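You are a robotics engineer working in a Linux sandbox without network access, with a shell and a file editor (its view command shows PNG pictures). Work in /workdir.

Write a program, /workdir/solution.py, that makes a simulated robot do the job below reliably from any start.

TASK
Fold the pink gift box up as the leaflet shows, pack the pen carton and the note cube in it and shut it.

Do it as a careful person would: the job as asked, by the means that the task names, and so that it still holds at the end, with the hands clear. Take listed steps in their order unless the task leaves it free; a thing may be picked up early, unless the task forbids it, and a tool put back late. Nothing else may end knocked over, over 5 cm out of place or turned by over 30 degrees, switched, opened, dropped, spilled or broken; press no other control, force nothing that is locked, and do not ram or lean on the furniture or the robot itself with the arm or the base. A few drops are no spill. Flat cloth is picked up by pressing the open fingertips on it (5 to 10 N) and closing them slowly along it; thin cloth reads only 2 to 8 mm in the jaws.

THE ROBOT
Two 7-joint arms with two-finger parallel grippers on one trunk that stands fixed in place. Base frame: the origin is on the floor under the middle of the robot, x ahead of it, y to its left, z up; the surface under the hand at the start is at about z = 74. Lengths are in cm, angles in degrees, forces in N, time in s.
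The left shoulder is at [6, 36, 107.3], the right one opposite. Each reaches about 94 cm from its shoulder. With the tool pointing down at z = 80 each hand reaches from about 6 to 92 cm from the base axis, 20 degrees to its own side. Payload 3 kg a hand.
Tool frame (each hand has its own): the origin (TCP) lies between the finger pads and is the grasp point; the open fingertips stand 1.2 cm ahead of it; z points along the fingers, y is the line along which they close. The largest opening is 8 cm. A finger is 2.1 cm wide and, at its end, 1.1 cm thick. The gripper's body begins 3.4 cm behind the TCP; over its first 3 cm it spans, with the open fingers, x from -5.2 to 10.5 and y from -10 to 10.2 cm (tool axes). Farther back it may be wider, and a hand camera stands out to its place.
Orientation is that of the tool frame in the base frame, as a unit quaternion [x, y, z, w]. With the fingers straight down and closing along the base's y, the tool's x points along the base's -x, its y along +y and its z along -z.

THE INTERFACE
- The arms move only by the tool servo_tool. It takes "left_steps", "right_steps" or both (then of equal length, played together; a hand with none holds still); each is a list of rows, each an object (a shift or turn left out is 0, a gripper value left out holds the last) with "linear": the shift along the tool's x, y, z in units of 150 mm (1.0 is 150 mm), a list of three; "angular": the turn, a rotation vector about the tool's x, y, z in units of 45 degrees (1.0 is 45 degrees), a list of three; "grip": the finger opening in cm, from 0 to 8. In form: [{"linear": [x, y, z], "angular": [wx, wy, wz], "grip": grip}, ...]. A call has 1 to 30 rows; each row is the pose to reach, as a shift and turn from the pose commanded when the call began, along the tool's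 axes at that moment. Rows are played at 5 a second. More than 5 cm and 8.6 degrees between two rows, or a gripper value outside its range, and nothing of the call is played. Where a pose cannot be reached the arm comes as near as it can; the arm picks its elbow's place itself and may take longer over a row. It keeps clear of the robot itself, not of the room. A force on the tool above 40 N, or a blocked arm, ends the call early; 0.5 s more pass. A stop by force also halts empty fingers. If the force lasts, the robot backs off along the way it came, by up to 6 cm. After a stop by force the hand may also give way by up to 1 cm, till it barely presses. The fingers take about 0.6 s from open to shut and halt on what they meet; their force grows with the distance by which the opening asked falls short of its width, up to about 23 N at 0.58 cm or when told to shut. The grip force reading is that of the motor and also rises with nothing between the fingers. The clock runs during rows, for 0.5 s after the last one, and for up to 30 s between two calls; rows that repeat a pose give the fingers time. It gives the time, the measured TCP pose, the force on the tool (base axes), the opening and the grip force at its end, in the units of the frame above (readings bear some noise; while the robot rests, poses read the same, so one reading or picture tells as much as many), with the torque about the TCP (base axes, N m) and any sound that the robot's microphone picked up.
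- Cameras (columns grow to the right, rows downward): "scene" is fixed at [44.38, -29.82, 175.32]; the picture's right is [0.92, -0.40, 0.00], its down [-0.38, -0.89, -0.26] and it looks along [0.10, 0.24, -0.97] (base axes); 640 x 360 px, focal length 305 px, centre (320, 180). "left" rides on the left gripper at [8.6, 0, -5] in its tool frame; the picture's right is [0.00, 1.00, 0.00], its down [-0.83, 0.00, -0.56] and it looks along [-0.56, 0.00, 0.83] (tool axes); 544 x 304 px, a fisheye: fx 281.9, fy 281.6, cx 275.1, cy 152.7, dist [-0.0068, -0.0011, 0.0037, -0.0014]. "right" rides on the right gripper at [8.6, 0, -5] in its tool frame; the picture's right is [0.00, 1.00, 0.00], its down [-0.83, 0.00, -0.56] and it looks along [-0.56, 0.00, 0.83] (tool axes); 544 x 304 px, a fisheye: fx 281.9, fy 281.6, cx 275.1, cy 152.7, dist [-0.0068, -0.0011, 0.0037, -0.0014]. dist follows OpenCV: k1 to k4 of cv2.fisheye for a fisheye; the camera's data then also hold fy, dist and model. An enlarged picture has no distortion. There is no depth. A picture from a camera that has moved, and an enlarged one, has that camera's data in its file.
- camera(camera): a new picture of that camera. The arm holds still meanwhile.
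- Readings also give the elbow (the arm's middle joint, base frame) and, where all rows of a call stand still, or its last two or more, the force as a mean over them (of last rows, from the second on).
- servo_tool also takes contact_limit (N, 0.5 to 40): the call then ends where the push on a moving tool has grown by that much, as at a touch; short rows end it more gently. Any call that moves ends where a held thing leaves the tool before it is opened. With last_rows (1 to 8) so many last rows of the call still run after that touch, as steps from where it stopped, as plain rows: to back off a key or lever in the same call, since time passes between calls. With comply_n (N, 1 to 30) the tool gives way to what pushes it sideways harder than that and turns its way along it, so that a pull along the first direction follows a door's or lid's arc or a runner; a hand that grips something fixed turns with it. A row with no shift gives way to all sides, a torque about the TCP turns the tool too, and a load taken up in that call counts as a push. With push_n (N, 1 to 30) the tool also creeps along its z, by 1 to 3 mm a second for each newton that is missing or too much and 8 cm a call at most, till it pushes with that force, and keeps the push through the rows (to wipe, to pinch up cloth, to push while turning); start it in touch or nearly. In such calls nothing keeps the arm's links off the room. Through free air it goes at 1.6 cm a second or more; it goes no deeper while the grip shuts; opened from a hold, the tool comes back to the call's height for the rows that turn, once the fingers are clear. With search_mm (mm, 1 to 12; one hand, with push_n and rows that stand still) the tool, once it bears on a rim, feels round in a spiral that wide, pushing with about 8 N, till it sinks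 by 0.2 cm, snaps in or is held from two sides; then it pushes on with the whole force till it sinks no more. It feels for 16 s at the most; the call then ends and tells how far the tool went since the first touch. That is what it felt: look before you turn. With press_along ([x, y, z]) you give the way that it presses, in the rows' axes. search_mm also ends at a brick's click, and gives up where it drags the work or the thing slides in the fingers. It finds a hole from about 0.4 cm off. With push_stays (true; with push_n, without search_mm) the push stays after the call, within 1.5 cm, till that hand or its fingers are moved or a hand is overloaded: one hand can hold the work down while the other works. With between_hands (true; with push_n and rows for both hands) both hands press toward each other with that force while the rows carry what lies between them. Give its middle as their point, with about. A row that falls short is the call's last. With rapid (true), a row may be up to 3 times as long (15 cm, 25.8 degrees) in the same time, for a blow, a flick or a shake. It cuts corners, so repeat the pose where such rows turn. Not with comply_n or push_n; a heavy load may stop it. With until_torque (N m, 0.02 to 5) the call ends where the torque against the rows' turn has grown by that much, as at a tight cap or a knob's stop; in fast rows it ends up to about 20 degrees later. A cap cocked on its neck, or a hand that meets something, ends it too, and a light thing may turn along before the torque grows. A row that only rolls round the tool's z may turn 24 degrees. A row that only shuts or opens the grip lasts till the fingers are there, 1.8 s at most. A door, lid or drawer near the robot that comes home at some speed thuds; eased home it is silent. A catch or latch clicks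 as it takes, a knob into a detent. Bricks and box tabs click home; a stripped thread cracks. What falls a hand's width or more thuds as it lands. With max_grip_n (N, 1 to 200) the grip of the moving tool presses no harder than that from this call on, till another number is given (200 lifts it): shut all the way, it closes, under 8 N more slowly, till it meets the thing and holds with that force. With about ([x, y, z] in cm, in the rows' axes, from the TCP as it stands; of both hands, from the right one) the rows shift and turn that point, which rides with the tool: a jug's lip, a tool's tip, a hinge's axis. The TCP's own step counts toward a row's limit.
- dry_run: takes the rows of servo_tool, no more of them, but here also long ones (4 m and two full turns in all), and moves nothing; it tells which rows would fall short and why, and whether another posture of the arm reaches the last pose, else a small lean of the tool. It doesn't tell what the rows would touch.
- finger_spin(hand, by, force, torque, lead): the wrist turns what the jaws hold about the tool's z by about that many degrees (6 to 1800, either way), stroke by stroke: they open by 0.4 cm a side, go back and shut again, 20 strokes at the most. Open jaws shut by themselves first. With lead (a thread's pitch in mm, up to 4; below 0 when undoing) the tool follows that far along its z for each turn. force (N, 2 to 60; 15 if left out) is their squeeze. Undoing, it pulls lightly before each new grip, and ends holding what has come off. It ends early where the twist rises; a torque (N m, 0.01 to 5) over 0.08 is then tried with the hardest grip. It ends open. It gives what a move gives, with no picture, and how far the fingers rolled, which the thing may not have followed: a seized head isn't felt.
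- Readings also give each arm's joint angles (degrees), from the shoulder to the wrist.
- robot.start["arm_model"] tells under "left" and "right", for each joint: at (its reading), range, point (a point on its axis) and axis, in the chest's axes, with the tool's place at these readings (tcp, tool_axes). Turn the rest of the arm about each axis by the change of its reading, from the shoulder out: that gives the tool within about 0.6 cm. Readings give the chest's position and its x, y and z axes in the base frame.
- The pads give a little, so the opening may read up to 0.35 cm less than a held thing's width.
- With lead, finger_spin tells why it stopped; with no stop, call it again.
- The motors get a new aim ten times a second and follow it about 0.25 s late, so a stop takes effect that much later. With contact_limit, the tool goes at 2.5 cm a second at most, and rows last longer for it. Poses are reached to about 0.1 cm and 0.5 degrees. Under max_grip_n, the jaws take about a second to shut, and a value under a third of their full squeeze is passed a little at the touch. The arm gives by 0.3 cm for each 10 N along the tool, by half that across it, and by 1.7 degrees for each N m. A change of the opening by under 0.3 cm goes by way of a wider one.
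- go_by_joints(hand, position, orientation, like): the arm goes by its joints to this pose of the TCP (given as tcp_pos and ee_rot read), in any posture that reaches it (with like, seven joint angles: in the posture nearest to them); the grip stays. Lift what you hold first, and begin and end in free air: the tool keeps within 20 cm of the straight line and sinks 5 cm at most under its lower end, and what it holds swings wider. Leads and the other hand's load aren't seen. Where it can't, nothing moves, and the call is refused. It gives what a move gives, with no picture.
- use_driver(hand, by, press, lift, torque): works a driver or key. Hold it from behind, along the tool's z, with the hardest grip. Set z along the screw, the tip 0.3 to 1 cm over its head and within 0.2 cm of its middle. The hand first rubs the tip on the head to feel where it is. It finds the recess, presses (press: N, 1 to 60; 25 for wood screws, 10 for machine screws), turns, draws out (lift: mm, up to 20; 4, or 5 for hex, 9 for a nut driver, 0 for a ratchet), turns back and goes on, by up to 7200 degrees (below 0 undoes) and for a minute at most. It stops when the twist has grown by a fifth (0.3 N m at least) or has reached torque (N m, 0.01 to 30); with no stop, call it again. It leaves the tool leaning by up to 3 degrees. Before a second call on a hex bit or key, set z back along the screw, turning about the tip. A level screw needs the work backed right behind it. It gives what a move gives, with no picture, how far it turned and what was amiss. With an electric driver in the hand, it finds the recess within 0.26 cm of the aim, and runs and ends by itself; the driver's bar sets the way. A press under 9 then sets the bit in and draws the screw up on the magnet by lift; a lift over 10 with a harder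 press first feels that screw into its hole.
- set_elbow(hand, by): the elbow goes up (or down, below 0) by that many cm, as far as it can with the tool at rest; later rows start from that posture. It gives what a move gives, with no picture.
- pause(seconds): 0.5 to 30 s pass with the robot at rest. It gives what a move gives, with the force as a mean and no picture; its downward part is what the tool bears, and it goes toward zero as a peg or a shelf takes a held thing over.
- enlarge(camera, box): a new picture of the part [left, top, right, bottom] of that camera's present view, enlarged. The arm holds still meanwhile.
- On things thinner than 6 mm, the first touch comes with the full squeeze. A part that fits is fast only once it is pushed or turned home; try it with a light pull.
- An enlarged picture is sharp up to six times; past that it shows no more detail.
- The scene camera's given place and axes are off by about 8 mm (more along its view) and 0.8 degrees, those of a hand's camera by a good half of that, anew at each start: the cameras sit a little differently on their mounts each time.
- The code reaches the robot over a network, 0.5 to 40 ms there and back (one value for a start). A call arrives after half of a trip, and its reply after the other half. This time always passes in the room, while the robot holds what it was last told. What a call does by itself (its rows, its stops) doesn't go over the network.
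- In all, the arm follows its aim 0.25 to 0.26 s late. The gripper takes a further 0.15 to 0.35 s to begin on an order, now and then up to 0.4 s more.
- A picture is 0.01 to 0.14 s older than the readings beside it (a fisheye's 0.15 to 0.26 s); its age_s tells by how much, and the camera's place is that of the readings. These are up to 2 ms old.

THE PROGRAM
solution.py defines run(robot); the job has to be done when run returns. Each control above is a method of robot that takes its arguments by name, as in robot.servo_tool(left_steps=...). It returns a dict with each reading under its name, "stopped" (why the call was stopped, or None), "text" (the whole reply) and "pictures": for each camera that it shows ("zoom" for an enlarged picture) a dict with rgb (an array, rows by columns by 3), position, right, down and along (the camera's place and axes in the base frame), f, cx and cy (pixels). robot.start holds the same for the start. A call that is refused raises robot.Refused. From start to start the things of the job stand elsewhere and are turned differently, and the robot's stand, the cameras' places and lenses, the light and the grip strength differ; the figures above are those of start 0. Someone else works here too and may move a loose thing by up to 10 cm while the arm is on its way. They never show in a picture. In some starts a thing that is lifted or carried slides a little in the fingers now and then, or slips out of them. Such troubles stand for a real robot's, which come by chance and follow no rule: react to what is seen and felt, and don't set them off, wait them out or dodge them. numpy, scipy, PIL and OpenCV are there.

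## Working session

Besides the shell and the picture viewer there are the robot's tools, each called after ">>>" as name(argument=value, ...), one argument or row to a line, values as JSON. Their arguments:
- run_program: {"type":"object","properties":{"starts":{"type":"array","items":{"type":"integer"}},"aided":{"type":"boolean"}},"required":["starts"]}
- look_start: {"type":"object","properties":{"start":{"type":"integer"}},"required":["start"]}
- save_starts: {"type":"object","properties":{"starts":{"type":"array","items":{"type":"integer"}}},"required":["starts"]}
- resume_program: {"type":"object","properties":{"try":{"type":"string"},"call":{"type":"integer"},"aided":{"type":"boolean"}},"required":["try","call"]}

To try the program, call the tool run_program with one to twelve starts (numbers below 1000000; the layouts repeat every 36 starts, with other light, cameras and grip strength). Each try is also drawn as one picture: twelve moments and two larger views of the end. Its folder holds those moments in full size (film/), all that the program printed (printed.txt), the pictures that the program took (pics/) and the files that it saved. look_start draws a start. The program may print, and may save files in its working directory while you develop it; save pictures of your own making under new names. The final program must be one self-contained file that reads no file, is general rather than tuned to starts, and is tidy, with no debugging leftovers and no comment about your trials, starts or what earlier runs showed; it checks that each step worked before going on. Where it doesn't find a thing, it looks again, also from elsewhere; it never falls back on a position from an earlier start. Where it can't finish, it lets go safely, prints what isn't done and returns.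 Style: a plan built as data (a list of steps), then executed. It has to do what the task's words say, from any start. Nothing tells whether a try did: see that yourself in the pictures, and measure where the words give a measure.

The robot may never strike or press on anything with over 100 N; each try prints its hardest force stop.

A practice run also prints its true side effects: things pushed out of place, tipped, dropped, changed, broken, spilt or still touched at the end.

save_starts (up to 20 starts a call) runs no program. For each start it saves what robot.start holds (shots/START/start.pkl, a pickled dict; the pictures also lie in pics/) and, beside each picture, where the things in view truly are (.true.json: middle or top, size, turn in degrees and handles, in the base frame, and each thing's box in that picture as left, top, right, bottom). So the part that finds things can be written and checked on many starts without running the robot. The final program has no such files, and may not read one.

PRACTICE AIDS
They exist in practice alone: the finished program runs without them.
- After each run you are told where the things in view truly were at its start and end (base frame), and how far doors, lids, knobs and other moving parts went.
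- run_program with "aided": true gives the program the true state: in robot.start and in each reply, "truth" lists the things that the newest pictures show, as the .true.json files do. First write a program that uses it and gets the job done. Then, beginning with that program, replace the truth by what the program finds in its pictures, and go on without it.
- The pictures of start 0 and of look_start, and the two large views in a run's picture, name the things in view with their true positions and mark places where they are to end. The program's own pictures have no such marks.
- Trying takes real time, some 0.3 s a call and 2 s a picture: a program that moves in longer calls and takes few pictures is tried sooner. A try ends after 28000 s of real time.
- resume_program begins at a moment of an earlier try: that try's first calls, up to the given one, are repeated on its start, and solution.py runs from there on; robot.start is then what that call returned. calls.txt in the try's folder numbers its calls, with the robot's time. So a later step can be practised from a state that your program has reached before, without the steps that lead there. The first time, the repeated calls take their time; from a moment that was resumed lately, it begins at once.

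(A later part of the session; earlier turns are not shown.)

```bash
cd /workdir; ls; ls dev; wc -l dev/*.py
```

```text
dev
pics
runs
shots
solution.py
start0
geo.py
ik.py
lib0.py
mk.sh
show.py
st1.py
util.py
   62 dev/geo.py
   32 dev/ik.py
  117 dev/lib0.py
   16 dev/show.py
  267 dev/st1.py
   25 dev/util.py
  519 total
```

```bash
cd /workdir; cat dev/lib0.py; cat dev/mk.sh; cat dev/show.py
```

```text
import cv2, json, numpy as np, os
from scipy.spatial.transform import Rotation as Rot, Slerp
np.set_printoptions(precision=2,suppress=True,linewidth=200)
def unit(v):
    v=np.asarray(v,float); return v/np.linalg.norm(v)
def frame(z,x=None,y=None):
    z=unit(z)
    if x is not None:
        x=np.asarray(x,float); x=unit(x-z*(x@z)); y=np.cross(z,x)
    else:
        y=np.asarray(y,float); y=unit(y-z*(y@z)); x=np.cross(y,z)
    return Rot.from_matrix(np.stack([x,y,z],1))
DOWN=Rot.from_quat([0,1,0,0])
def Rx(a): return Rot.from_euler('x',a,degrees=True)
def Ry(a): return Rot.from_euler('y',a,degrees=True)
def Rz(a): return Rot.from_euler('z',a,degrees=True)
def split(h,R):
    z=R.apply([0,0,1]); ax=np.cross([0,0,-1],z); n=np.linalg.norm(ax)
    t=ax/n*np.degrees(np.arctan2(n,-z[2])) if n>1e-9 else np.zeros(3)
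    x=(Rot.from_rotvec(-t,degrees=True)*R).apply([1,0,0]); psi=np.degrees(np.arctan2(x[1],-x[0]))
    lo=-125 if h=='left' else -235
    return np.array([t[0],t[1],(psi-lo)%360+lo])
def join(a): return Rot.from_rotvec([a[0],a[1],0],degrees=True)*Rz(-a[2])*DOWN
def log(*a):
    print(*a,file=open('log.txt','a'))
class Bot:
    def __init__(s,robot):
        s.r=robot; s.last=robot.start; s.n=0; s.T={}; s.off={'left':(0,0,1.2),'right':(0,0,1.2)}; s.B=Rz(0); s.c=np.zeros(3)
        s.cmd={h:s.meas(h) for h in ('left','right')}
        s.note(robot.start)
    def note(s,r):
        if 'left_tcp_pos' in r: s.last=r
        t=r.get('truth')
        if t:
            if isinstance(t,dict): t=t.get('things',[])
            s.seen=[]
            for x in t:
                n=x['name'].replace('pink gift box ','').replace('pink gift box','box'); s.T[n]=x; s.seen.append(n)
    def meas(s,h):
        return np.array(s.last[h+'_tcp_pos']),Rot.from_quat(s.last[h+'_ee_rot'])
    def path(s,h,wps,v,w):
        p,R=s.cmd[h]; out=[]
        for wp in wps:
            q=p if wp[0] is None else np.asarray(wp[0],float); Q=R if len(wp)<2 or wp[1] is None else wp[1]
            g=wp[2] if len(wp)>2 else None
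            a,c=split(h,R),split(h,Q); d=c-a
            n=max(1,int(np.ceil(max(np.linalg.norm(q-p)/v,np.linalg.norm(d)/w)-1e-6)))
            while True:
                Rs=[join(a+d*k/n) for k in range(n+1)]
                if max((x.inv()*y).magnitude() for x,y in zip(Rs,Rs[1:]))<np.radians(8.5): break
                n+=1
            for k in range(1,n+1): out.append((p+(q-p)*k/n,Rs[k],g))
            p,R=q,Q
        return out
    def go(s,left=None,right=None,v=4.5,w=8,say=True,**kw):
        P={h:s.path(h,x,v,w) for h,x in (('left',left),('right',right)) if x}
        n=max(len(x) for x in P.values())
        for x in P.values(): x+= [x[-1]]*(n-len(x))
        for i in range(0,n,30):
            a={}
            for h,x in P.items():
                p,R=s.cmd[h]; rows=[]
                for q,Q,g in x[i:i+30]:
                    row={'linear':(R.inv().apply(q-p)/15).tolist(),'angular':((R.inv()*Q).as_rotvec(degrees=True)/45).tolist()}
                    if g is not None: row['grip']=float(g)
                    rows.append(row)
                a[h+'_steps']=rows
            r=s.r.servo_tool(**a,**kw); s.note(r); s.n+=1
            for h,x in P.items():
                s.cmd[h]=x[i:i+30][-1][:2]
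                short='short by' in r['text'] or 'approached' in r['text']
                if r['stopped'] or short or 'push_n' in kw or 'comply_n' in kw: s.cmd[h]=s.meas(h)
            if say or r['stopped'] or short:
                msg=[l[:110] for l in r['text'].split('\n') if not l.startswith(('time_s','left_','right_','chest','left joints','right joints','stops so far'))]
                msg=['TOUCH' if 'as much as was asked' in m else m for m in msg]
                log(f"#{s.n}",*[f"{h[0]} tip={s.tip(h,s.off[h])} e={np.linalg.norm(s.meas(h)[0]-s.cmd[h][0]):.2f} F={s.B.inv().apply(r[h+'_contact_force']).round(1)} g={r[h+'_finger_gap']}" for h in P],*msg)
            if 'passed its limit' in r['text'] or short: raise SystemExit
            if r['stopped'] or short: return r
        return r
    def cam(s,c):
        r=s.r.camera(camera=c); s.note(r); s.n+=1; return r['pictures'][c]
    def zoom(s,c,box):
        r=s.r.enlarge(camera=c,box=[int(b) for b in box]); s.note(r); s.n+=1; return r['pictures']['zoom']
    def zoomat(s,c,P,size,pic=None):
        p=pic or s.r.start['pictures'][c]
        d=np.array(P)-p['position']; z=d@p['along']; u=p['cx']+p['f']*(d@p['right'])/z; v=p['cy']+p['f']*(d@p['down'])/z
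        h=p['f']*size/z/2; w=h*16/9
        return s.zoom(c,[max(0,u-w),max(0,v-h),min(640,u+w),min(360,v+h)])
    def angles(s):
        b=s.T.get('box',{})
        log('   box',b.get('centre'),b.get('yaw'),b.get('tilt'),{''.join(w[0] for w in n.split()):s.T[n]['now'] for n in sorted(s.seen) if abs(s.T[n].get('now',0))>1})
    def setbox(s,c=None,yaw=None):
        if c is None: c=s.T['box']['centre']; yaw=s.T['box']['yaw']
        s.c=np.array([c[0],c[1],74.0]); s.B=Rz(yaw)
    def P(s,u,v,z): return s.c+s.B.apply([u,v,z])
    def pose(s,p,R,off=(0,0,1.2),g=None):
        Q=s.B*R
        return (s.P(*p)-Q.apply(off),Q,g)
    def tip(s,h,off=(0,0,1.2)):
        p,R=s.meas(h); return s.B.inv().apply(p+R.apply(off)-s.c)
    def rel(s,h,d,g=None):
        return (s.cmd[h][0]+s.B.apply(d),None,g)
    def jump(s,h,pose,like=None):
        kw={'like':[float(x) for x in like]} if like is not None else {}
        r=s.r.go_by_joints(hand=h,position=[float(x) for x in pose[0]],orientation=[float(x) for x in pose[1].as_quat()],**kw)
        s.note(r); s.n+=1; s.cmd[h]=s.meas(h); log(f'#{s.n} jump',h,r[h+'_joint angles'],r['stopped'] or '')
    def press(s,h,p,R,g,depth=.35):
        s.go(**{h:[s.pose((p[0],p[1],p[2]+4),R,g=g),s.pose((p[0],p[1],p[2]+1.2),R)]},say=False)
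        s.go(**{h:[s.pose((p[0],p[1],p[2]-1),R)]},v=.4,contact_limit=3,say=False)
        s.go(**{h:[s.rel(h,(0,0,-depth))]*3})
    def J(s,h): log('   J',h,s.last[h+'_joint angles'])
def cs(a): return np.cos(np.radians(a)),np.sin(np.radians(a))
D=frame([0,0,-1],x=[0,-1,0])
def side(sg,pit):
    c,s=cs(pit); return frame([-sg*c,0,-s],x=[0,0,1])
def front(pit):
    c,s=cs(pit); return frame([0,c,-s],x=[0,0,1])
#!/bin/bash
cat /workdir/dev/lib0.py - > /workdir/solution.py
import sys,glob,cv2,numpy as np,os
run=sorted(glob.glob('/workdir/runs/*'),key=os.path.getmtime)[-1]
args=sys.argv[1:]
pat=args[0] if args else '*'
cols=int(args[1]) if len(args)>1 else 3
sc=float(args[2]) if len(args)>2 else 1
f=[x for x in sorted(glob.glob(run+'/pics/*.png')) if not os.path.basename(x).startswith('000') and any(q=='*' or q in os.path.basename(x) for q in pat.split(','))]
ims=[]
for x in f:
    im=cv2.resize(cv2.imread(x),(int(544*sc),int(304*sc)),interpolation=cv2.INTER_CUBIC if sc>1 else cv2.INTER_AREA)
    cv2.putText(im,os.path.basename(x)[:-4],(3,14),0,.5,(0,255,255),1); ims.append(im)
import re
print(run); print(re.sub(r"'[lr](be|fe|iw|ow|wt)': [0-9.]+,? ?" if 'x' in args else '^$','',open(run+'/log.txt').read())[-7000:] if 'q' not in args else '')
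if ims:
    while len(ims)%cols: ims.append(ims[0]*0)
    cv2.imwrite('/tmp/m.png',np.vstack([np.hstack(ims[i:i+cols]) for i in range(0,len(ims),cols)]))
```

```bash
cd /workdir; cat dev/st1.py
```

```text
def away(lean): 
    c,s=cs(lean); return frame([0,-s,-c],x=[0,1,0])
def vert(x): return frame([0,0,-1],x=[x[0],x[1],0])
def wall(a,sg=1):
    c,s=cs(a); return frame([0,c,-s],x=[sg,0,0])
def farc(b,a,p0,s=1.3,d=0,u=0):
    p=p0 if a<100 else p0+(a-100)*.3; c,sn=cs(a); w=np.array([-c,sn]); n=np.array([-sn,-c]); cp,sp=cs(p); t=np.array([cp,-sp]); x=np.array([sp,cp])
    H=np.array([-5.9,.15])+(.15+d)*n
    q=H+5.5*w+s*t-1.05*x if a<p else H+(5.5-s)*w+1.05*x*np.clip((a-p-90)/5,-1,1)
    return b.pose((u,q[0],q[1]),front(p))
def garc(b,a,u,sg,r=3.6,g=None,dz=0):
    c,s=cs(a); return b.pose((u,-5.9-r*c,.15+r*s+dz),wall(a,sg),off=(0,0,0),g=g)
def stageA1(b):
    b.go(left=[b.pose((-13,8,12),vert((-1,0)),g=6),b.pose((-8,8,10),vert((0,1))),b.pose((0,2,6),away(20))],
         right=[b.pose((16,0,14),vert((1,0)),g=0),b.pose((12,-14,12),vert((.5,1))),b.pose((3,-14,6),front(45))],say=False); b.J('left'); b.J('right')
def stageA2(b):
    b.press('left',(0,0,.7),away(20),6,.8); b.angles()
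    b.go(right=[b.pose((0,-13.2,2),front(45)),b.pose((0,-13.2,-2),front(45)),farc(b,0,45,d=.3)],v=2)
    b.go(right=[farc(b,a,45) for a in range(0,46,5)]+[farc(b,a,45-(a-45)/5) for a in range(50,101,5)]+[(None,)]*2); b.angles()
    b.go(right=[farc(b,a,35) for a in range(100,40,-10)]+[b.pose((0,-12.5,4),front(40))]); b.angles()
    b.go(left=[b.rel('left',(0,0,1.5))],say=False)
    b.go(left=[b.pose((-8,3,10),away(10),g=0),b.pose((-14,-3,12),vert((-1,0)))],right=[b.pose((4,-14,10),front(60),g=4),garc(b,52,7.5,1,9)],say=False); b.J('right')
    b.go(right=[garc(b,52,7.5,1)],v=1.5); b.go(right=[garc(b,52,7.5,1,g=0)]*5); b.angles()
    b.go(right=[garc(b,a,7.5,1,dz=.15) for a in np.linspace(52,120,11)]+[(None,)]); b.angles()
    def edge(a,d=0):
        c,s=cs(a); return b.pose((-7.5,-5.9-5.5*c,.15+5.5*s-.15*c+d),vert((-1,0)))
    b.go(left=[edge(120,4),edge(120,1)]); b.go(left=[edge(120)]*2,v=.4); b.angles()
    b.go(right=[garc(b,120,7.5,1,g=2.5)]*4+[garc(b,120,7.5,1,9),b.pose((14,-3,12),vert((1,0)))],v=2); b.angles()
    b.go(left=[edge(a) for a in range(120,169,4)]+[(None,)]*15); b.angles()
    b.go(left=[edge(a) for a in range(168,89,-6)]+[edge(90,3)]); b.angles()
def stageA3(b):
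    def edge(a,d=0):
        c,s=cs(a); return b.pose((-7.5,-5.9-5.5*c-.45,.15+5.5*s-.15*c-.15+d),vert((-1,0)))
    b.go(left=[edge(120,4),edge(120,1)]); b.go(left=[edge(120)]*2,v=.4); b.angles()
    b.go(right=[garc(b,120,7.5,1,g=2.5)]*4+[garc(b,120,7.5,1,9),b.pose((14,-3,12),vert((1,0)))],v=2); b.angles()
    b.go(left=[edge(a) for a in range(120,145,4)]+[(None,)]); b.angles()
    b.note(b.r.pause(seconds=20)); log(b.last['left_contact_force']); b.angles()
    b.go(left=[edge(a) for a in range(144,89,-6)]+[edge(90,3)]); b.angles()
def stageB1(b):
    b.go(left=[garc(b,82,-3,-1,9,g=5),garc(b,82,-3,-1)],right=[b.pose((26,10,16),side(1,60),g=0),b.pose((16,25,8),side(1,35))],v=3); b.go(left=[garc(b,82,-3,-1,g=0)]*5); b.cam('right'); b.angles()
    for a in (65,50,40):
        b.go(left=[garc(b,a,-3,-1,dz=.3 if a>45 else 1)]*2); b.angles()
def lift(b,th,a,u=7.5,r=3.6,sg=1,dz=.15,g=None):
    c,s=cs(th); c2,s2=cs(th+a); return b.pose((u,5.9-11.8*c-r*c2,.15+dz+11.8*s+r*s2),wall(th+a,sg),off=(0,0,0),g=g)
def outw(sg,lean):
    c,s=cs(lean); return frame([-sg*s,0,-c],x=[sg,0,0])
def chain(b,th,u=0,d=0):
    c,s=cs(th); L=21.85 if th<80 else 21.85-1.6*min(1,(th-80)/20)
    return b.pose((u,5.9+L*c+1.2+d,max(.5,.15+20.25*s-(1.2 if th<50 else 0))),D)
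def stageB2(b):
    b.go(right=[garc(b,a,7.5,1,dz=.15) for a in np.linspace(120,66,8)]); b.angles()
    b.go(left=[b.pose((-12,8,10),vert((-1,1)),g=3),b.pose((-6,9,5),away(15))])
    b.press('left',(-6,9,.55),away(15),3,.8); b.angles()
    b.go(right=[lift(b,th,66-th*.25) for th in range(0,61,5)]+[(None,)]*5); b.angles()
    b.go(right=[lift(b,th,66-th*.25) for th in range(60,24,-5)]); b.angles()
    b.go(left=[b.rel('left',(0,0,2))],v=1,say=False); b.angles()
    b.go(left=[b.pose((-12,14,20),vert((-1,1)),g=0),b.pose((-16,18,20),vert((-1,-1)))]); b.angles()
    b.go(right=[lift(b,th,66-th*.25,dz=0) for th in range(25,-1,-5)]); b.angles()
    b.go(right=[garc(b,66,7.5,1,g=3)]*4+[garc(b,66,7.5,1,9),b.pose((18.5,0,10),outw(1,12),g=7)],v=2); b.cam('left'); b.cam('scene'); b.angles()
def stageB3(b):
    b.press('right',(18.5,1,.55),outw(1,12),7,.8); b.angles()
    b.go(left=[b.pose((-3,30,18),D),chain(b,15,0,2)]); b.J('left')
    b.go(left=[chain(b,th) for th in range(15,91,5)]); b.cam('scene'); b.angles()
    b.go(left=[chain(b,th) for th in range(90,131,5)]); b.angles()
    b.go(left=[chain(b,th) for th in range(130,146,3)]); b.cam('scene'); b.angles()
def hands(sg): return ('left','right') if sg<0 else ('right','left')
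def anch(b,sg,a,th=0,dz=0,g=None,r=3.6,u=5.5,lean=12):
    c,s=cs(th); c2,s2=cs(th+a)
    return b.pose((-sg*u,5.9-11.8*c-r*c2,.15+dz+11.8*s+r*s2),wall(th+a,-sg)*Ry(-lean),off=(0,0,0),g=g)
def earpt(sg,t,e,wa,r=3.7,h=1.7):
    c,s=cs(wa); ce,se=cs(e); w=np.array([0,t*c,s]); n=np.array([0,-t*s,c]); U=np.array([sg,0,0])
    return np.array([sg*9.49,t*5.9,.15])+h*w+r*(U*ce+n*se)+.15*(U*se-n*ce)
def earpose(b,sg,t,e,wa,g):
    q=earpt(sg,t,e,wa); k=np.clip((e-80)/20,0,1)
    return b.pose((q[0]+sg*.6,q[1]-t*(g/2+k*1.0),max(1.7,q[2]-.7)),side(sg,35),g=g)
def stageB4(b):
    b.note(b.r.pause(seconds=12))
    b.go(left=[chain(b,th) for th in range(145,69,-5)]+[b.pose((-3,17,24),D)]); b.angles()
    b.go(right=[b.rel('right',(0,0,3))],say=False)
def grab(b,sg,a0,a1):
    W,A=hands(sg)
    b.go(**{A:[anch(b,sg,a0,r=10,g=5),anch(b,sg,a0)]},v=3); b.go(**{A:[anch(b,sg,a0,g=0)]*4}); b.go(**{A:[anch(b,sg,a,dz=-.3) for a in np.linspace(a0,a1,5)]}); b.angles()
def ears(b,sg,bw=76):
    W,A=hands(sg)
    p=earpose(b,sg,-1,-25,88,4.4)
    b.go(**{W:[(p[0]+b.B.apply([sg*6,0,8]),p[1],4.4),(p[0]+b.B.apply([sg*4,0,0]),p[1]),p]}); b.J(W)
    b.go(**{W:[earpose(b,sg,-1,e,88,4.4) for e in range(-20,71,10)]+[earpose(b,sg,-1,e,88,g) for e,g in((80,3.5),(90,3),(100,2.5),(110,2.5),(120,2.5),(125,2.5),(125,2.5))]}); b.angles()
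    p=earpose(b,sg,1,-25,bw,7)
    b.go(**{W:[b.pose((sg*17,-2,2),side(sg,35),g=7),(p[0]+b.B.apply([sg*4,0,0]),p[1]),p]},v=3); b.angles(); b.cam(W)
    b.go(**{W:[earpose(b,sg,1,e,bw,np.interp(e,(0,50),(7,4.4))) for e in list(range(-20,126,10))+[125]*2]}); b.angles()
    b.note(b.r.pause(seconds=4))
    b.go(**{W:[b.pose((sg*16,0,2.5),side(sg,35),g=4.4),b.pose((sg*25,-3.6,4),side(sg,45),g=0)]},v=2); b.angles(); b.cam(W)
def ears(b,sg,bw=76):
    W,A=hands(sg); S=side(sg,35)
    p=earpose(b,sg,-1,-25,88,3)
    b.go(**{W:[(p[0]+b.B.apply([sg*6,0,8]),p[1],3),(p[0]+b.B.apply([sg*4,0,0]),p[1]),p]}); b.J(W)
    b.go(**{W:[earpose(b,sg,-1,e,88,3) for e in list(range(-20,81,10))+[80]*3]}); b.angles()
    p=earpose(b,sg,1,-25,bw,7)
    b.go(**{W:[b.pose((sg*17,-1,2),S),b.pose((sg*17,1,2),S,g=7),(p[0]+b.B.apply([sg*4,0,0]),p[1]),p]},v=3); b.angles(); b.cam(W)
    b.go(**{W:[earpose(b,sg,1,e,bw,np.interp(e,(0,50),(7,2))) for e in list(range(-20,81,10))+[80]*3]}); b.angles()
    b.go(**{W:[b.pose((sg*16.5,1,2),S),b.pose((sg*16.5,.2,2),S,g=8)]+[(None,)]*3},v=3); b.angles(); b.cam(W)
    b.go(**{W:[b.pose((sg*u,.2,2),S,g=g) for u,g in((14,8),(13,8),(12.3,7.5),(11.6,6.5),(11,5.5),(10.3,4.8),(9.6,4.4),(9,4.4),(8.3,4.4),(8.3,4.4))]},v=1); b.angles()
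    b.note(b.r.pause(seconds=4))
    b.go(**{W:[b.pose((sg*16,0,2.5),S,g=4.4),b.pose((sg*25,-3.6,4),side(sg,45),g=0)]},v=2); b.angles(); b.cam(W)
def sarc(b,sg,a,p=45,s=1.5,v=-3.3):
    c,sn=cs(a); w=np.array([c,sn]); n=np.array([sn,-c]); cp,sp=cs(p); t=np.array([-cp,-sp]); x=np.array([-sp,cp])
    H=np.array([9.83,.15])+.15*n
    q=H+11.6*w+s*t-1.05*x if a<p else H+(11.6-s)*w-1.05*x
    return b.pose((sg*q[0],v,max(q[1],1.1)),side(sg,p))
def raiseflap(b,sg):
    W,A=hands(sg); S=side(sg,45)
    b.go(**{A:[anch(b,sg,a,th) for a,th in((80,0),(72,0),(68,7),(65,14),(63,20))]}); b.angles()
    b.go(**{W:[b.pose((sg*24,-3.5,1.1),S),b.pose((sg*20.3,-3.5,1.1),S)]},v=1); b.angles(); b.cam(W)
    b.go(**{A:[anch(b,sg,a,th,dz) for a,th,dz in((65,14,0),(68,7,0),(73,0,-.3),(73,0,-.3))]}); b.angles()
    b.go(**{W:[sarc(b,sg,a) for a in range(16,89,4)]+[(None,)]*3}); b.angles(); b.cam(W)
    b.go(**{W:[sarc(b,sg,a) for a in range(80,35,-10)]+[b.pose((sg*24,-3,9),S)]}); b.angles()
def dpose(b,sg,pad,z,g=4.6,v=0): return b.pose((sg*(pad+g/2),v,z),D,g=g)
def roll(b,sg):
    W,A=hands(sg)
    def E(a): c,s=cs(a); return dpose(b,sg,9.83+11.5*c+1.25,.15+11.5*s-1.3)
    b.go(**{W:[b.pose((sg*27,0,11),D,g=4.6),E(25)]}); b.J(W)
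    b.go(**{W:[E(a) for a in range(30,86,5)]}); b.angles()
    b.go(**{A:[anch(b,sg,a,0,-.3) for a in (78,83,87)]}); b.angles()
    b.go(**{W:[dpose(b,sg,*x) for x in((10.85,10.3),(9.3,10),(7.9,9.1))]},v=.6); b.angles()
    b.go(**{W:[dpose(b,sg,*x) for x in((7,7.8),(6.7,6.4))]},v=.6); b.angles(); b.cam(W)
    b.go(**{W:[dpose(b,sg,*x) for x in((6.3,5.2),(6.3,4))]},v=.6); b.angles()
    b.go(**{W:[dpose(b,sg,6.4,2.6)]},v=.6); b.angles(); b.cam(W)
    b.go(**{W:[dpose(b,sg,10.5-g if g>2 else 9.49-g/2,2.6,g) for g in(4,3.5,3,2.5,2,2,2)]}); b.angles()
    b.go(**{W:[b.pose((sg*9.49,0,2.6),D,g=0)]*6}); b.angles(); b.cam(W)
    b.go(**{W:[b.pose((sg*9.49,0,2.6),D,g=4)]*5}); b.angles(); b.cam(W)
def edge(b,a,d=0):
    c,s=cs(a); return b.pose((-7.5,-5.9-5.5*c-.45,.15+5.5*s-.15*c-.15+d),vert((-1,0)))
def stageB2(b):
    b.go(right=[garc(b,a,7.5,1,dz=.15) for a in np.linspace(120,60,8)]); b.angles()
    b.go(left=[b.pose((-12,8,10),vert((-1,1)),g=3),b.pose((-6,9,5),away(15))],say=False)
    b.press('left',(-6,9,.55),away(15),3,.8)
    b.go(right=[lift(b,th,60-th*.15) for th in range(0,61,5)]+[(None,)]*5); b.angles()
    b.go(right=[lift(b,th,60-th*.15) for th in range(60,24,-5)],say=False)
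    b.go(left=[b.rel('left',(0,0,2))],v=1,say=False)
    b.go(left=[b.pose((-10,8,14),vert((-1,1)),g=0),b.pose((-14,-3,12),vert((-1,0)))],say=False)
    b.go(right=[lift(b,th,60-th*.15,dz=0) for th in range(25,-1,-5)]+[garc(b,a,7.5,1,dz=.15) for a in np.linspace(60,120,9)]+[(None,)]); b.angles()
    b.go(left=[edge(b,120,4),edge(b,120,1)],say=False); b.go(left=[edge(b,120)]*2,v=.4)
    b.go(right=[garc(b,120,7.5,1,g=2.5)]*4+[garc(b,120,7.5,1,9),b.pose((18.5,0,10),outw(1,12),g=7)],v=2); b.angles()
    b.go(left=[edge(b,a) for a in range(120,145,4)]+[(None,)]); b.angles()
    b.press('right',(18.5,1,.55),outw(1,12),7,.8)
    b.note(b.r.pause(seconds=14)); b.angles()
    b.go(left=[edge(b,a) for a in range(144,83,-6)]+[edge(b,84,5),b.pose((-8,10,16),vert((-1,-1)))]); b.angles()
def stageB3(b):
    b.go(left=[b.pose((-3,30,16),D),chain(b,15,0,2)],say=False)
    b.go(left=[chain(b,th) for th in range(15,131,5)]+[chain(b,th) for th in range(133,149,3)]); b.angles()
def ears(b,sg,bw=76):
    W,A=hands(sg); S=side(sg,35)
    p=earpose(b,sg,-1,-25,88,3)
    b.go(**{W:[(p[0]+b.B.apply([sg*6,0,8]),p[1],3),(p[0]+b.B.apply([sg*4,0,0]),p[1]),p]+[earpose(b,sg,-1,e,88,3) for e in list(range(-20,71,10))+[70]*4]}); b.angles()
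    p=earpose(b,sg,1,-25,bw,7)
    b.go(**{W:[b.pose((sg*17,-1,2),S),b.pose((sg*17,1,2),S,g=7),(p[0]+b.B.apply([sg*4,0,0]),p[1]),p]},v=3,say=False)
    b.go(**{W:[earpose(b,sg,1,e,bw,np.interp(e,(0,50),(7,2))) for e in list(range(-20,81,10))+[80]*3]}); b.angles()
    b.go(**{W:[b.pose((sg*16.5,1,2),S),b.pose((sg*16.5,.2,2),S,g=8)]+[(None,)]*3},v=3,say=False)
    b.go(**{W:[b.pose((sg*u,.2,1.8),S,g=g) for u,g in((14,8),(13,8),(12.3,7.5),(11.6,6.5),(11,6),(10.3,5.4),(9.6,5.4),(9,5.4),(8.7,5.4),(8.7,5.4))]},v=1); b.angles()
    b.note(b.r.pause(seconds=4))
    b.go(**{W:[b.pose((sg*16,0,2.5),S,g=4.4),b.pose((sg*25,-3.6,4),side(sg,45),g=0)]},v=2); b.angles()
def raiseflap(b,sg):
    W,A=hands(sg); S=side(sg,45)
    b.go(**{A:[anch(b,sg,a,th) for a,th in((80,0),(76,0),(72,7),(70,14),(68,20))]},say=False)
    b.go(**{W:[b.pose((sg*24,-3.5,1.1),S),b.pose((sg*21.1,-3.5,1.1),S)]},v=1); b.angles()
    b.go(**{A:[anch(b,sg,a,th,dz) for a,th,dz in((70,14,0),(72,7,0),(73,0,-.3),(73,0,-.3))]}); b.angles()
    b.go(**{W:[sarc(b,sg,a) for a in range(16,89,4)]+[(None,)]*3}); b.angles()
    b.go(**{W:[sarc(b,sg,a) for a in range(80,35,-10)]+[b.pose((sg*24,-3,9),S)]},say=False)
def knee(b,sg):
    W,A=hands(sg)
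    def E(a): c,s=cs(a); return dpose(b,sg,9.83+11.5*c+1.25,.15+11.5*s-1.3,v=-1)
    b.go(**{W:[b.pose((sg*27,0,11),D,g=4.6),E(25)]+[E(a) for a in range(30,86,5)]},say=False)
    b.go(**{A:[anch(b,sg,a,0,-.3) for a in (78,83,88)]}); b.angles()
    b.go(**{W:[dpose(b,sg,*x,v=-1) for x in((10.85,10.3),(9.3,10),(7.9,9.1),(7,7.8),(6.7,6.8))]},v=.6); b.angles()
def lidup(b,sg):
    W,A=hands(sg); V=vert((-sg,0))
    b.go(**{A:[anch(b,sg,88,g=4)]*4+[anch(b,sg,88,r=10),b.pose((-sg*8,-4,25),V,g=0),b.pose((-sg*6.5,18,25),V),b.pose((-sg*6.5,18,18),V)]}); b.angles()
    b.go(**{A:[b.pose((-sg*6.5,12,19.5),V),b.pose((-sg*6.5,6.6,20),V),(None,)]},v=1); b.angles(); b.cam(W)
def lock(b,sg):
    W,A=hands(sg)
    for x in((6.4,5.6),(6.3,4.8),(6.3,4),(6.4,2.6)):
        r=b.go(**{W:[dpose(b,sg,*x,v=-1)]},v=.4,contact_limit=15); b.angles()
        if r['stopped']: break
    b.cam(W)
    if r['stopped']: return
    b.go(**{W:[dpose(b,sg,10.5-g if g>2 else 9.49-g/2,2.6,g,v=-1) for g in(4,3.5,3,2.5,2,2,2)]}); b.angles()
    b.go(**{W:[b.pose((sg*9.49,-1,2.6),D,g=0)]*6}); b.angles(); b.cam(W)
    b.go(**{W:[b.pose((sg*9.49,-1,2.6),D,g=4)]*5}); b.angles(); b.cam(W)
def ears2(b,sg,bw=76):
    W,A=hands(sg); S=side(sg,35)
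    p=earpose(b,sg,-1,-25,88,3)
    b.go(**{W:[(p[0]+b.B.apply([sg*6,0,8]),p[1],3),(p[0]+b.B.apply([sg*4,0,0]),p[1]),p]+[earpose(b,sg,-1,e,88,3) for e in list(range(-20,71,10))+[70]*3]}); b.angles()
    p=earpose(b,sg,1,-25,bw,7)
    b.go(**{W:[b.pose((sg*17,-1,2),S),b.pose((sg*17,1,2),S,g=7),(p[0]+b.B.apply([sg*4,0,0]),p[1]),p]},v=3,say=False)
    b.go(**{W:[earpose(b,sg,1,e,bw,np.interp(e,(0,50),(7,2))) for e in list(range(-20,81,10))+[80]*3]}); b.angles()
    b.go(**{W:[b.pose((sg*16.5,1,2),S),b.pose((sg*16.5,0,2),S,g=7.2)]+[(None,)]*3},v=3,say=False)
    b.go(**{W:[b.pose((sg*10.2,0,1.8),S),(None,)]},v=1); b.angles()
    for u in (9.5,9.1):
        b.go(**{W:[b.pose((sg*u,0,1.8),S),(None,)]},v=.4); b.angles()
    b.note(b.r.pause(seconds=4))
    b.go(**{W:[b.pose((sg*16,0,2.5),S),b.pose((sg*25,-3.6,4),side(sg,45),g=0)]},v=2); b.angles()
def lock2(b,sg):
    W,A=hands(sg)
    r=b.go(**{W:[dpose(b,sg,*x,v=-1) for x in((6.4,5.6),(6.3,4.8),(6.3,4),(6.4,2.6))]},v=.4,contact_limit=15); b.angles()
    if r['stopped']: return
    b.go(**{W:[dpose(b,sg,10.5-g,2.6,g,v=-1) for g in(4,3.5,3,3,3)]}); b.angles()
    b.go(**{W:[dpose(b,sg,7.4,1.1,3,v=-1)]},v=.3,contact_limit=10); b.angles()
    b.go(**{W:[b.pose((sg*9.3,-1,1.1),D,g=0)]*12}); b.angles()
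    b.go(**{W:[b.pose((sg*9.4,-1,1.1),D,g=3)]*5}); b.angles()
def Dt(t): c,s=cs(t); return frame([0,s,-c],x=[0,-1,0])
def wing(b,sg,hold=6,gend=0):
    W,A=hands(sg); S=side(sg,35); g=5.5
    def F(u,v,z,g=g): return b.pose((sg*(u+.6),v+1.1+g/2,z),S,g=g)
    b.go(**{W:[b.pose((sg*22,6,14),S,g=g),F(18,8.2,11.5),F(12.3,8.2,11.5)]}); b.J(W); b.cam(W); b.angles()
    for seg in (((12.3,6,11.5),(12.2,4.6,11.5)),((11.8,3.4,11.5),(11,2.4,11.8)),((9.9,1.8,12.4),(8.6,1.8,13)),((7.4,2,13),(6.3,2.3,13))):
        b.go(**{W:[F(*x) for x in seg]+[(None,)]},v=.7); b.angles()
    b.go(**{W:[b.pose((sg*6.9,6.3,13),S,g=x) for x in (5,4,3,2,gend,gend,gend,gend,gend)]}); b.angles()
    b.note(b.r.pause(seconds=hold)); b.angles(); log(b.last[W+'_finger_gap'])
    b.go(**{W:[b.pose((sg*6.9,5,13),S,g=5)]*3+[b.pose((sg*16,5,16),S)]},v=2); b.cam(W); b.angles()
def fgrip(b,sg,lam,t,r=1.2,g=None,u=5):
    c,s=cs(lam); ct,st=cs(t); Hv=np.interp(lam,(80,90),(6.42,5.95))
    return b.pose((sg*u,Hv+11.45*c-r*st,5.63+11.45*s+r*ct),wall(90-t,sg),g=g)
def pick(b,h,name,psi0,z,g0,sym):
    t=b.T[name]; c=t['centre']; a=t['yaw']
    Rs=[frame([0,0,-1],x=[*cs(a+k*sym),0]) for k in range(360//sym)]
    R=min(Rs,key=lambda R:abs(split(h,R)[2]-psi0)); P=lambda zz:(np.array([c[0],c[1],74+zz+1.2]),R)
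    b.go(**{h:[(*P(14),g0),P(z)]},say=False); b.go(**{h:[(*P(z),0)]*5}); b.go(**{h:[P(12)]},v=3)
    b.note(b.r.pause(seconds=1.5)); log('weight',b.last[h+'_contact_force'])
def pack(b):
    R=wall(74,-1); h='left'
    pick(b,h,'pen carton',90,.7,7,180)
    b.J(h); b.go(left=[b.pose((-24,-6,16),vert((-1,0))),b.pose((0,-7,13),vert((-1,0)))],v=3); b.J(h); b.go(left=[b.pose((0,-3,11),R),b.pose((0,-.5,7.5),R)],v=3); b.J(h)
    b.go(left=[b.pose((0,.3,6),R),b.pose((0,.3,3),R),(None,)],v=.7,contact_limit=6); b.cam('scene'); b.angles(); log(b.T['pen carton'])
    b.go(left=[(None,None,4.9)]*4+[b.pose((0,-.3,6.5),R),b.pose((0,-7,14),R)],v=1.5); b.cam(h); b.angles(); log(b.T['pen carton'])
    b.go(left=[b.pose((-6,-12,16),vert((-1,0)),g=6),b.pose((-4,-12,16),D),b.pose((0,-3.8,10),D),b.pose((0,-3.8,1.3),D)],v=3)
    b.go(left=[b.pose((0,.25,1.3),D),(None,)],v=.5); b.angles()
    b.go(left=[b.pose((0,-1,1.5),D),b.pose((0,-2,12),D),b.pose((-26,-8,16),D)],v=3); b.cam('scene'); b.angles(); log(b.T['pen carton'])
    h='right'; pick(b,h,'note cube',0,1,7.6,90)
    b.go(right=[b.pose((20,-4,14),D),b.pose((0,-1.8,12),D),b.pose((0,-1.8,5),D)],v=3); b.go(right=[b.pose((0,-1.8,1.3),D),(None,)],v=.7); b.angles()
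    b.go(right=[(None,None,6.5)]*4+[b.pose((0,-2,12),D),b.pose((26,-8,16),D)],v=3); b.cam('scene'); b.angles(); log(b.T['note cube'])
def flapfold(b,sg=-1):
    W,A=hands(sg); f=lambda *a,**k: fgrip(b,sg,*a,u=0,**k)
    b.jump(W,b.pose((sg*22,4,28),D),HOME[W]); b.go(**{W:[b.pose((sg*14,8,28),vert((sg,0)),g=7),f(57,-12,r=8,g=7),f(57,-12,r=1.4)]}); b.J(W); b.angles()
    b.go(**{W:[f(57,-12,r=1.4,g=0)]*6}); b.cam(W); b.angles()
    for seg in (((62,-4),(68,4),(74,12),(80,20),(85,28),(88,34)),((88,40),(88,48),(88,55)),((88,62),(88,68)),((88,72),(88,76),(88,80))):
        b.go(**{W:[f(*x) for x in seg]+[(None,)]}); b.angles()
    b.J(W); b.note(b.r.pause(seconds=3))
    b.go(**{W:[f(88,65),f(88,50),f(88,45,g=4),(None,),(None,),f(88,45,r=9)]},v=2); b.cam(W); b.angles()
HOME={'left':[10,20,0,125,0,40,10],'right':[-10,20,0,125,0,40,-10]}
def cup(b,sg,phi,th,a,c,u=0):
    H=np.array([6.3,5.63]); d=np.array([-cs(phi)[0],cs(phi)[1]]); n=np.array([d[1],-d[0]]); f=np.array([-cs(phi-th)[0],cs(phi-th)[1]]); m=np.array([f[1],-f[0]])
    C=H+11.45*d; Bk=C-a*d+.15*n; Fr=C+c*f+.15*m; y=Bk-Fr; t=np.degrees(np.arctan2(y[1],y[0])); M=(Bk+Fr)/2
    return b.pose((u,M[0],M[1]),wall(90-t,sg),g=np.linalg.norm(y))
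def close(b,sg=-1):
    W,A=hands(sg); p=cup(b,sg,86,100,1.2,3.3); p=(p[0]+b.B.apply([0,.3,0]),p[1],p[2]+.6)
    b.go(**{W:[b.pose((0,0,27),wall(80,sg)),(p[0]+[0,0,6],p[1],p[2])]}); b.J(W)
    b.go(**{W:[(p[0]+[0,0,2],p[1]),(None,)]},v=1); b.angles()
    b.go(**{W:[p,(None,)]},v=.7); b.angles()
    for seg in (((84,100,1.3,3.3),(76,100,1.6,3.3),(68,100,1.9,3.3)),((60,100,2.2,3.3),(50,102,3,3.2),(40,104,4,3)),((33,106,4.7,2.9),(27,106,5.3,2.8)),((22,106,5.7,2.8),(17,102,6,2.8))):
        b.go(**{W:[cup(b,sg,*x) for x in seg]+[(None,)]},v=1); b.angles()
    b.cam('scene')
    def press(phi,r=6.3): c,s=cs(phi); return b.pose((0,6.3-r*c-4,5.78+r*s),wall(90,sg),g=8)
    b.go(**{W:[press(16),(None,),(None,)]},v=1); b.angles()
    b.go(**{W:[press(-6)]},v=.3,contact_limit=8); b.angles()
    b.note(b.r.pause(seconds=10)); b.angles()
    b.go(**{W:[b.rel(W,(0,0,10))]},v=1); b.cam(W); b.angles()
    b.note(b.r.pause(seconds=10)); b.cam(W); b.angles()
```

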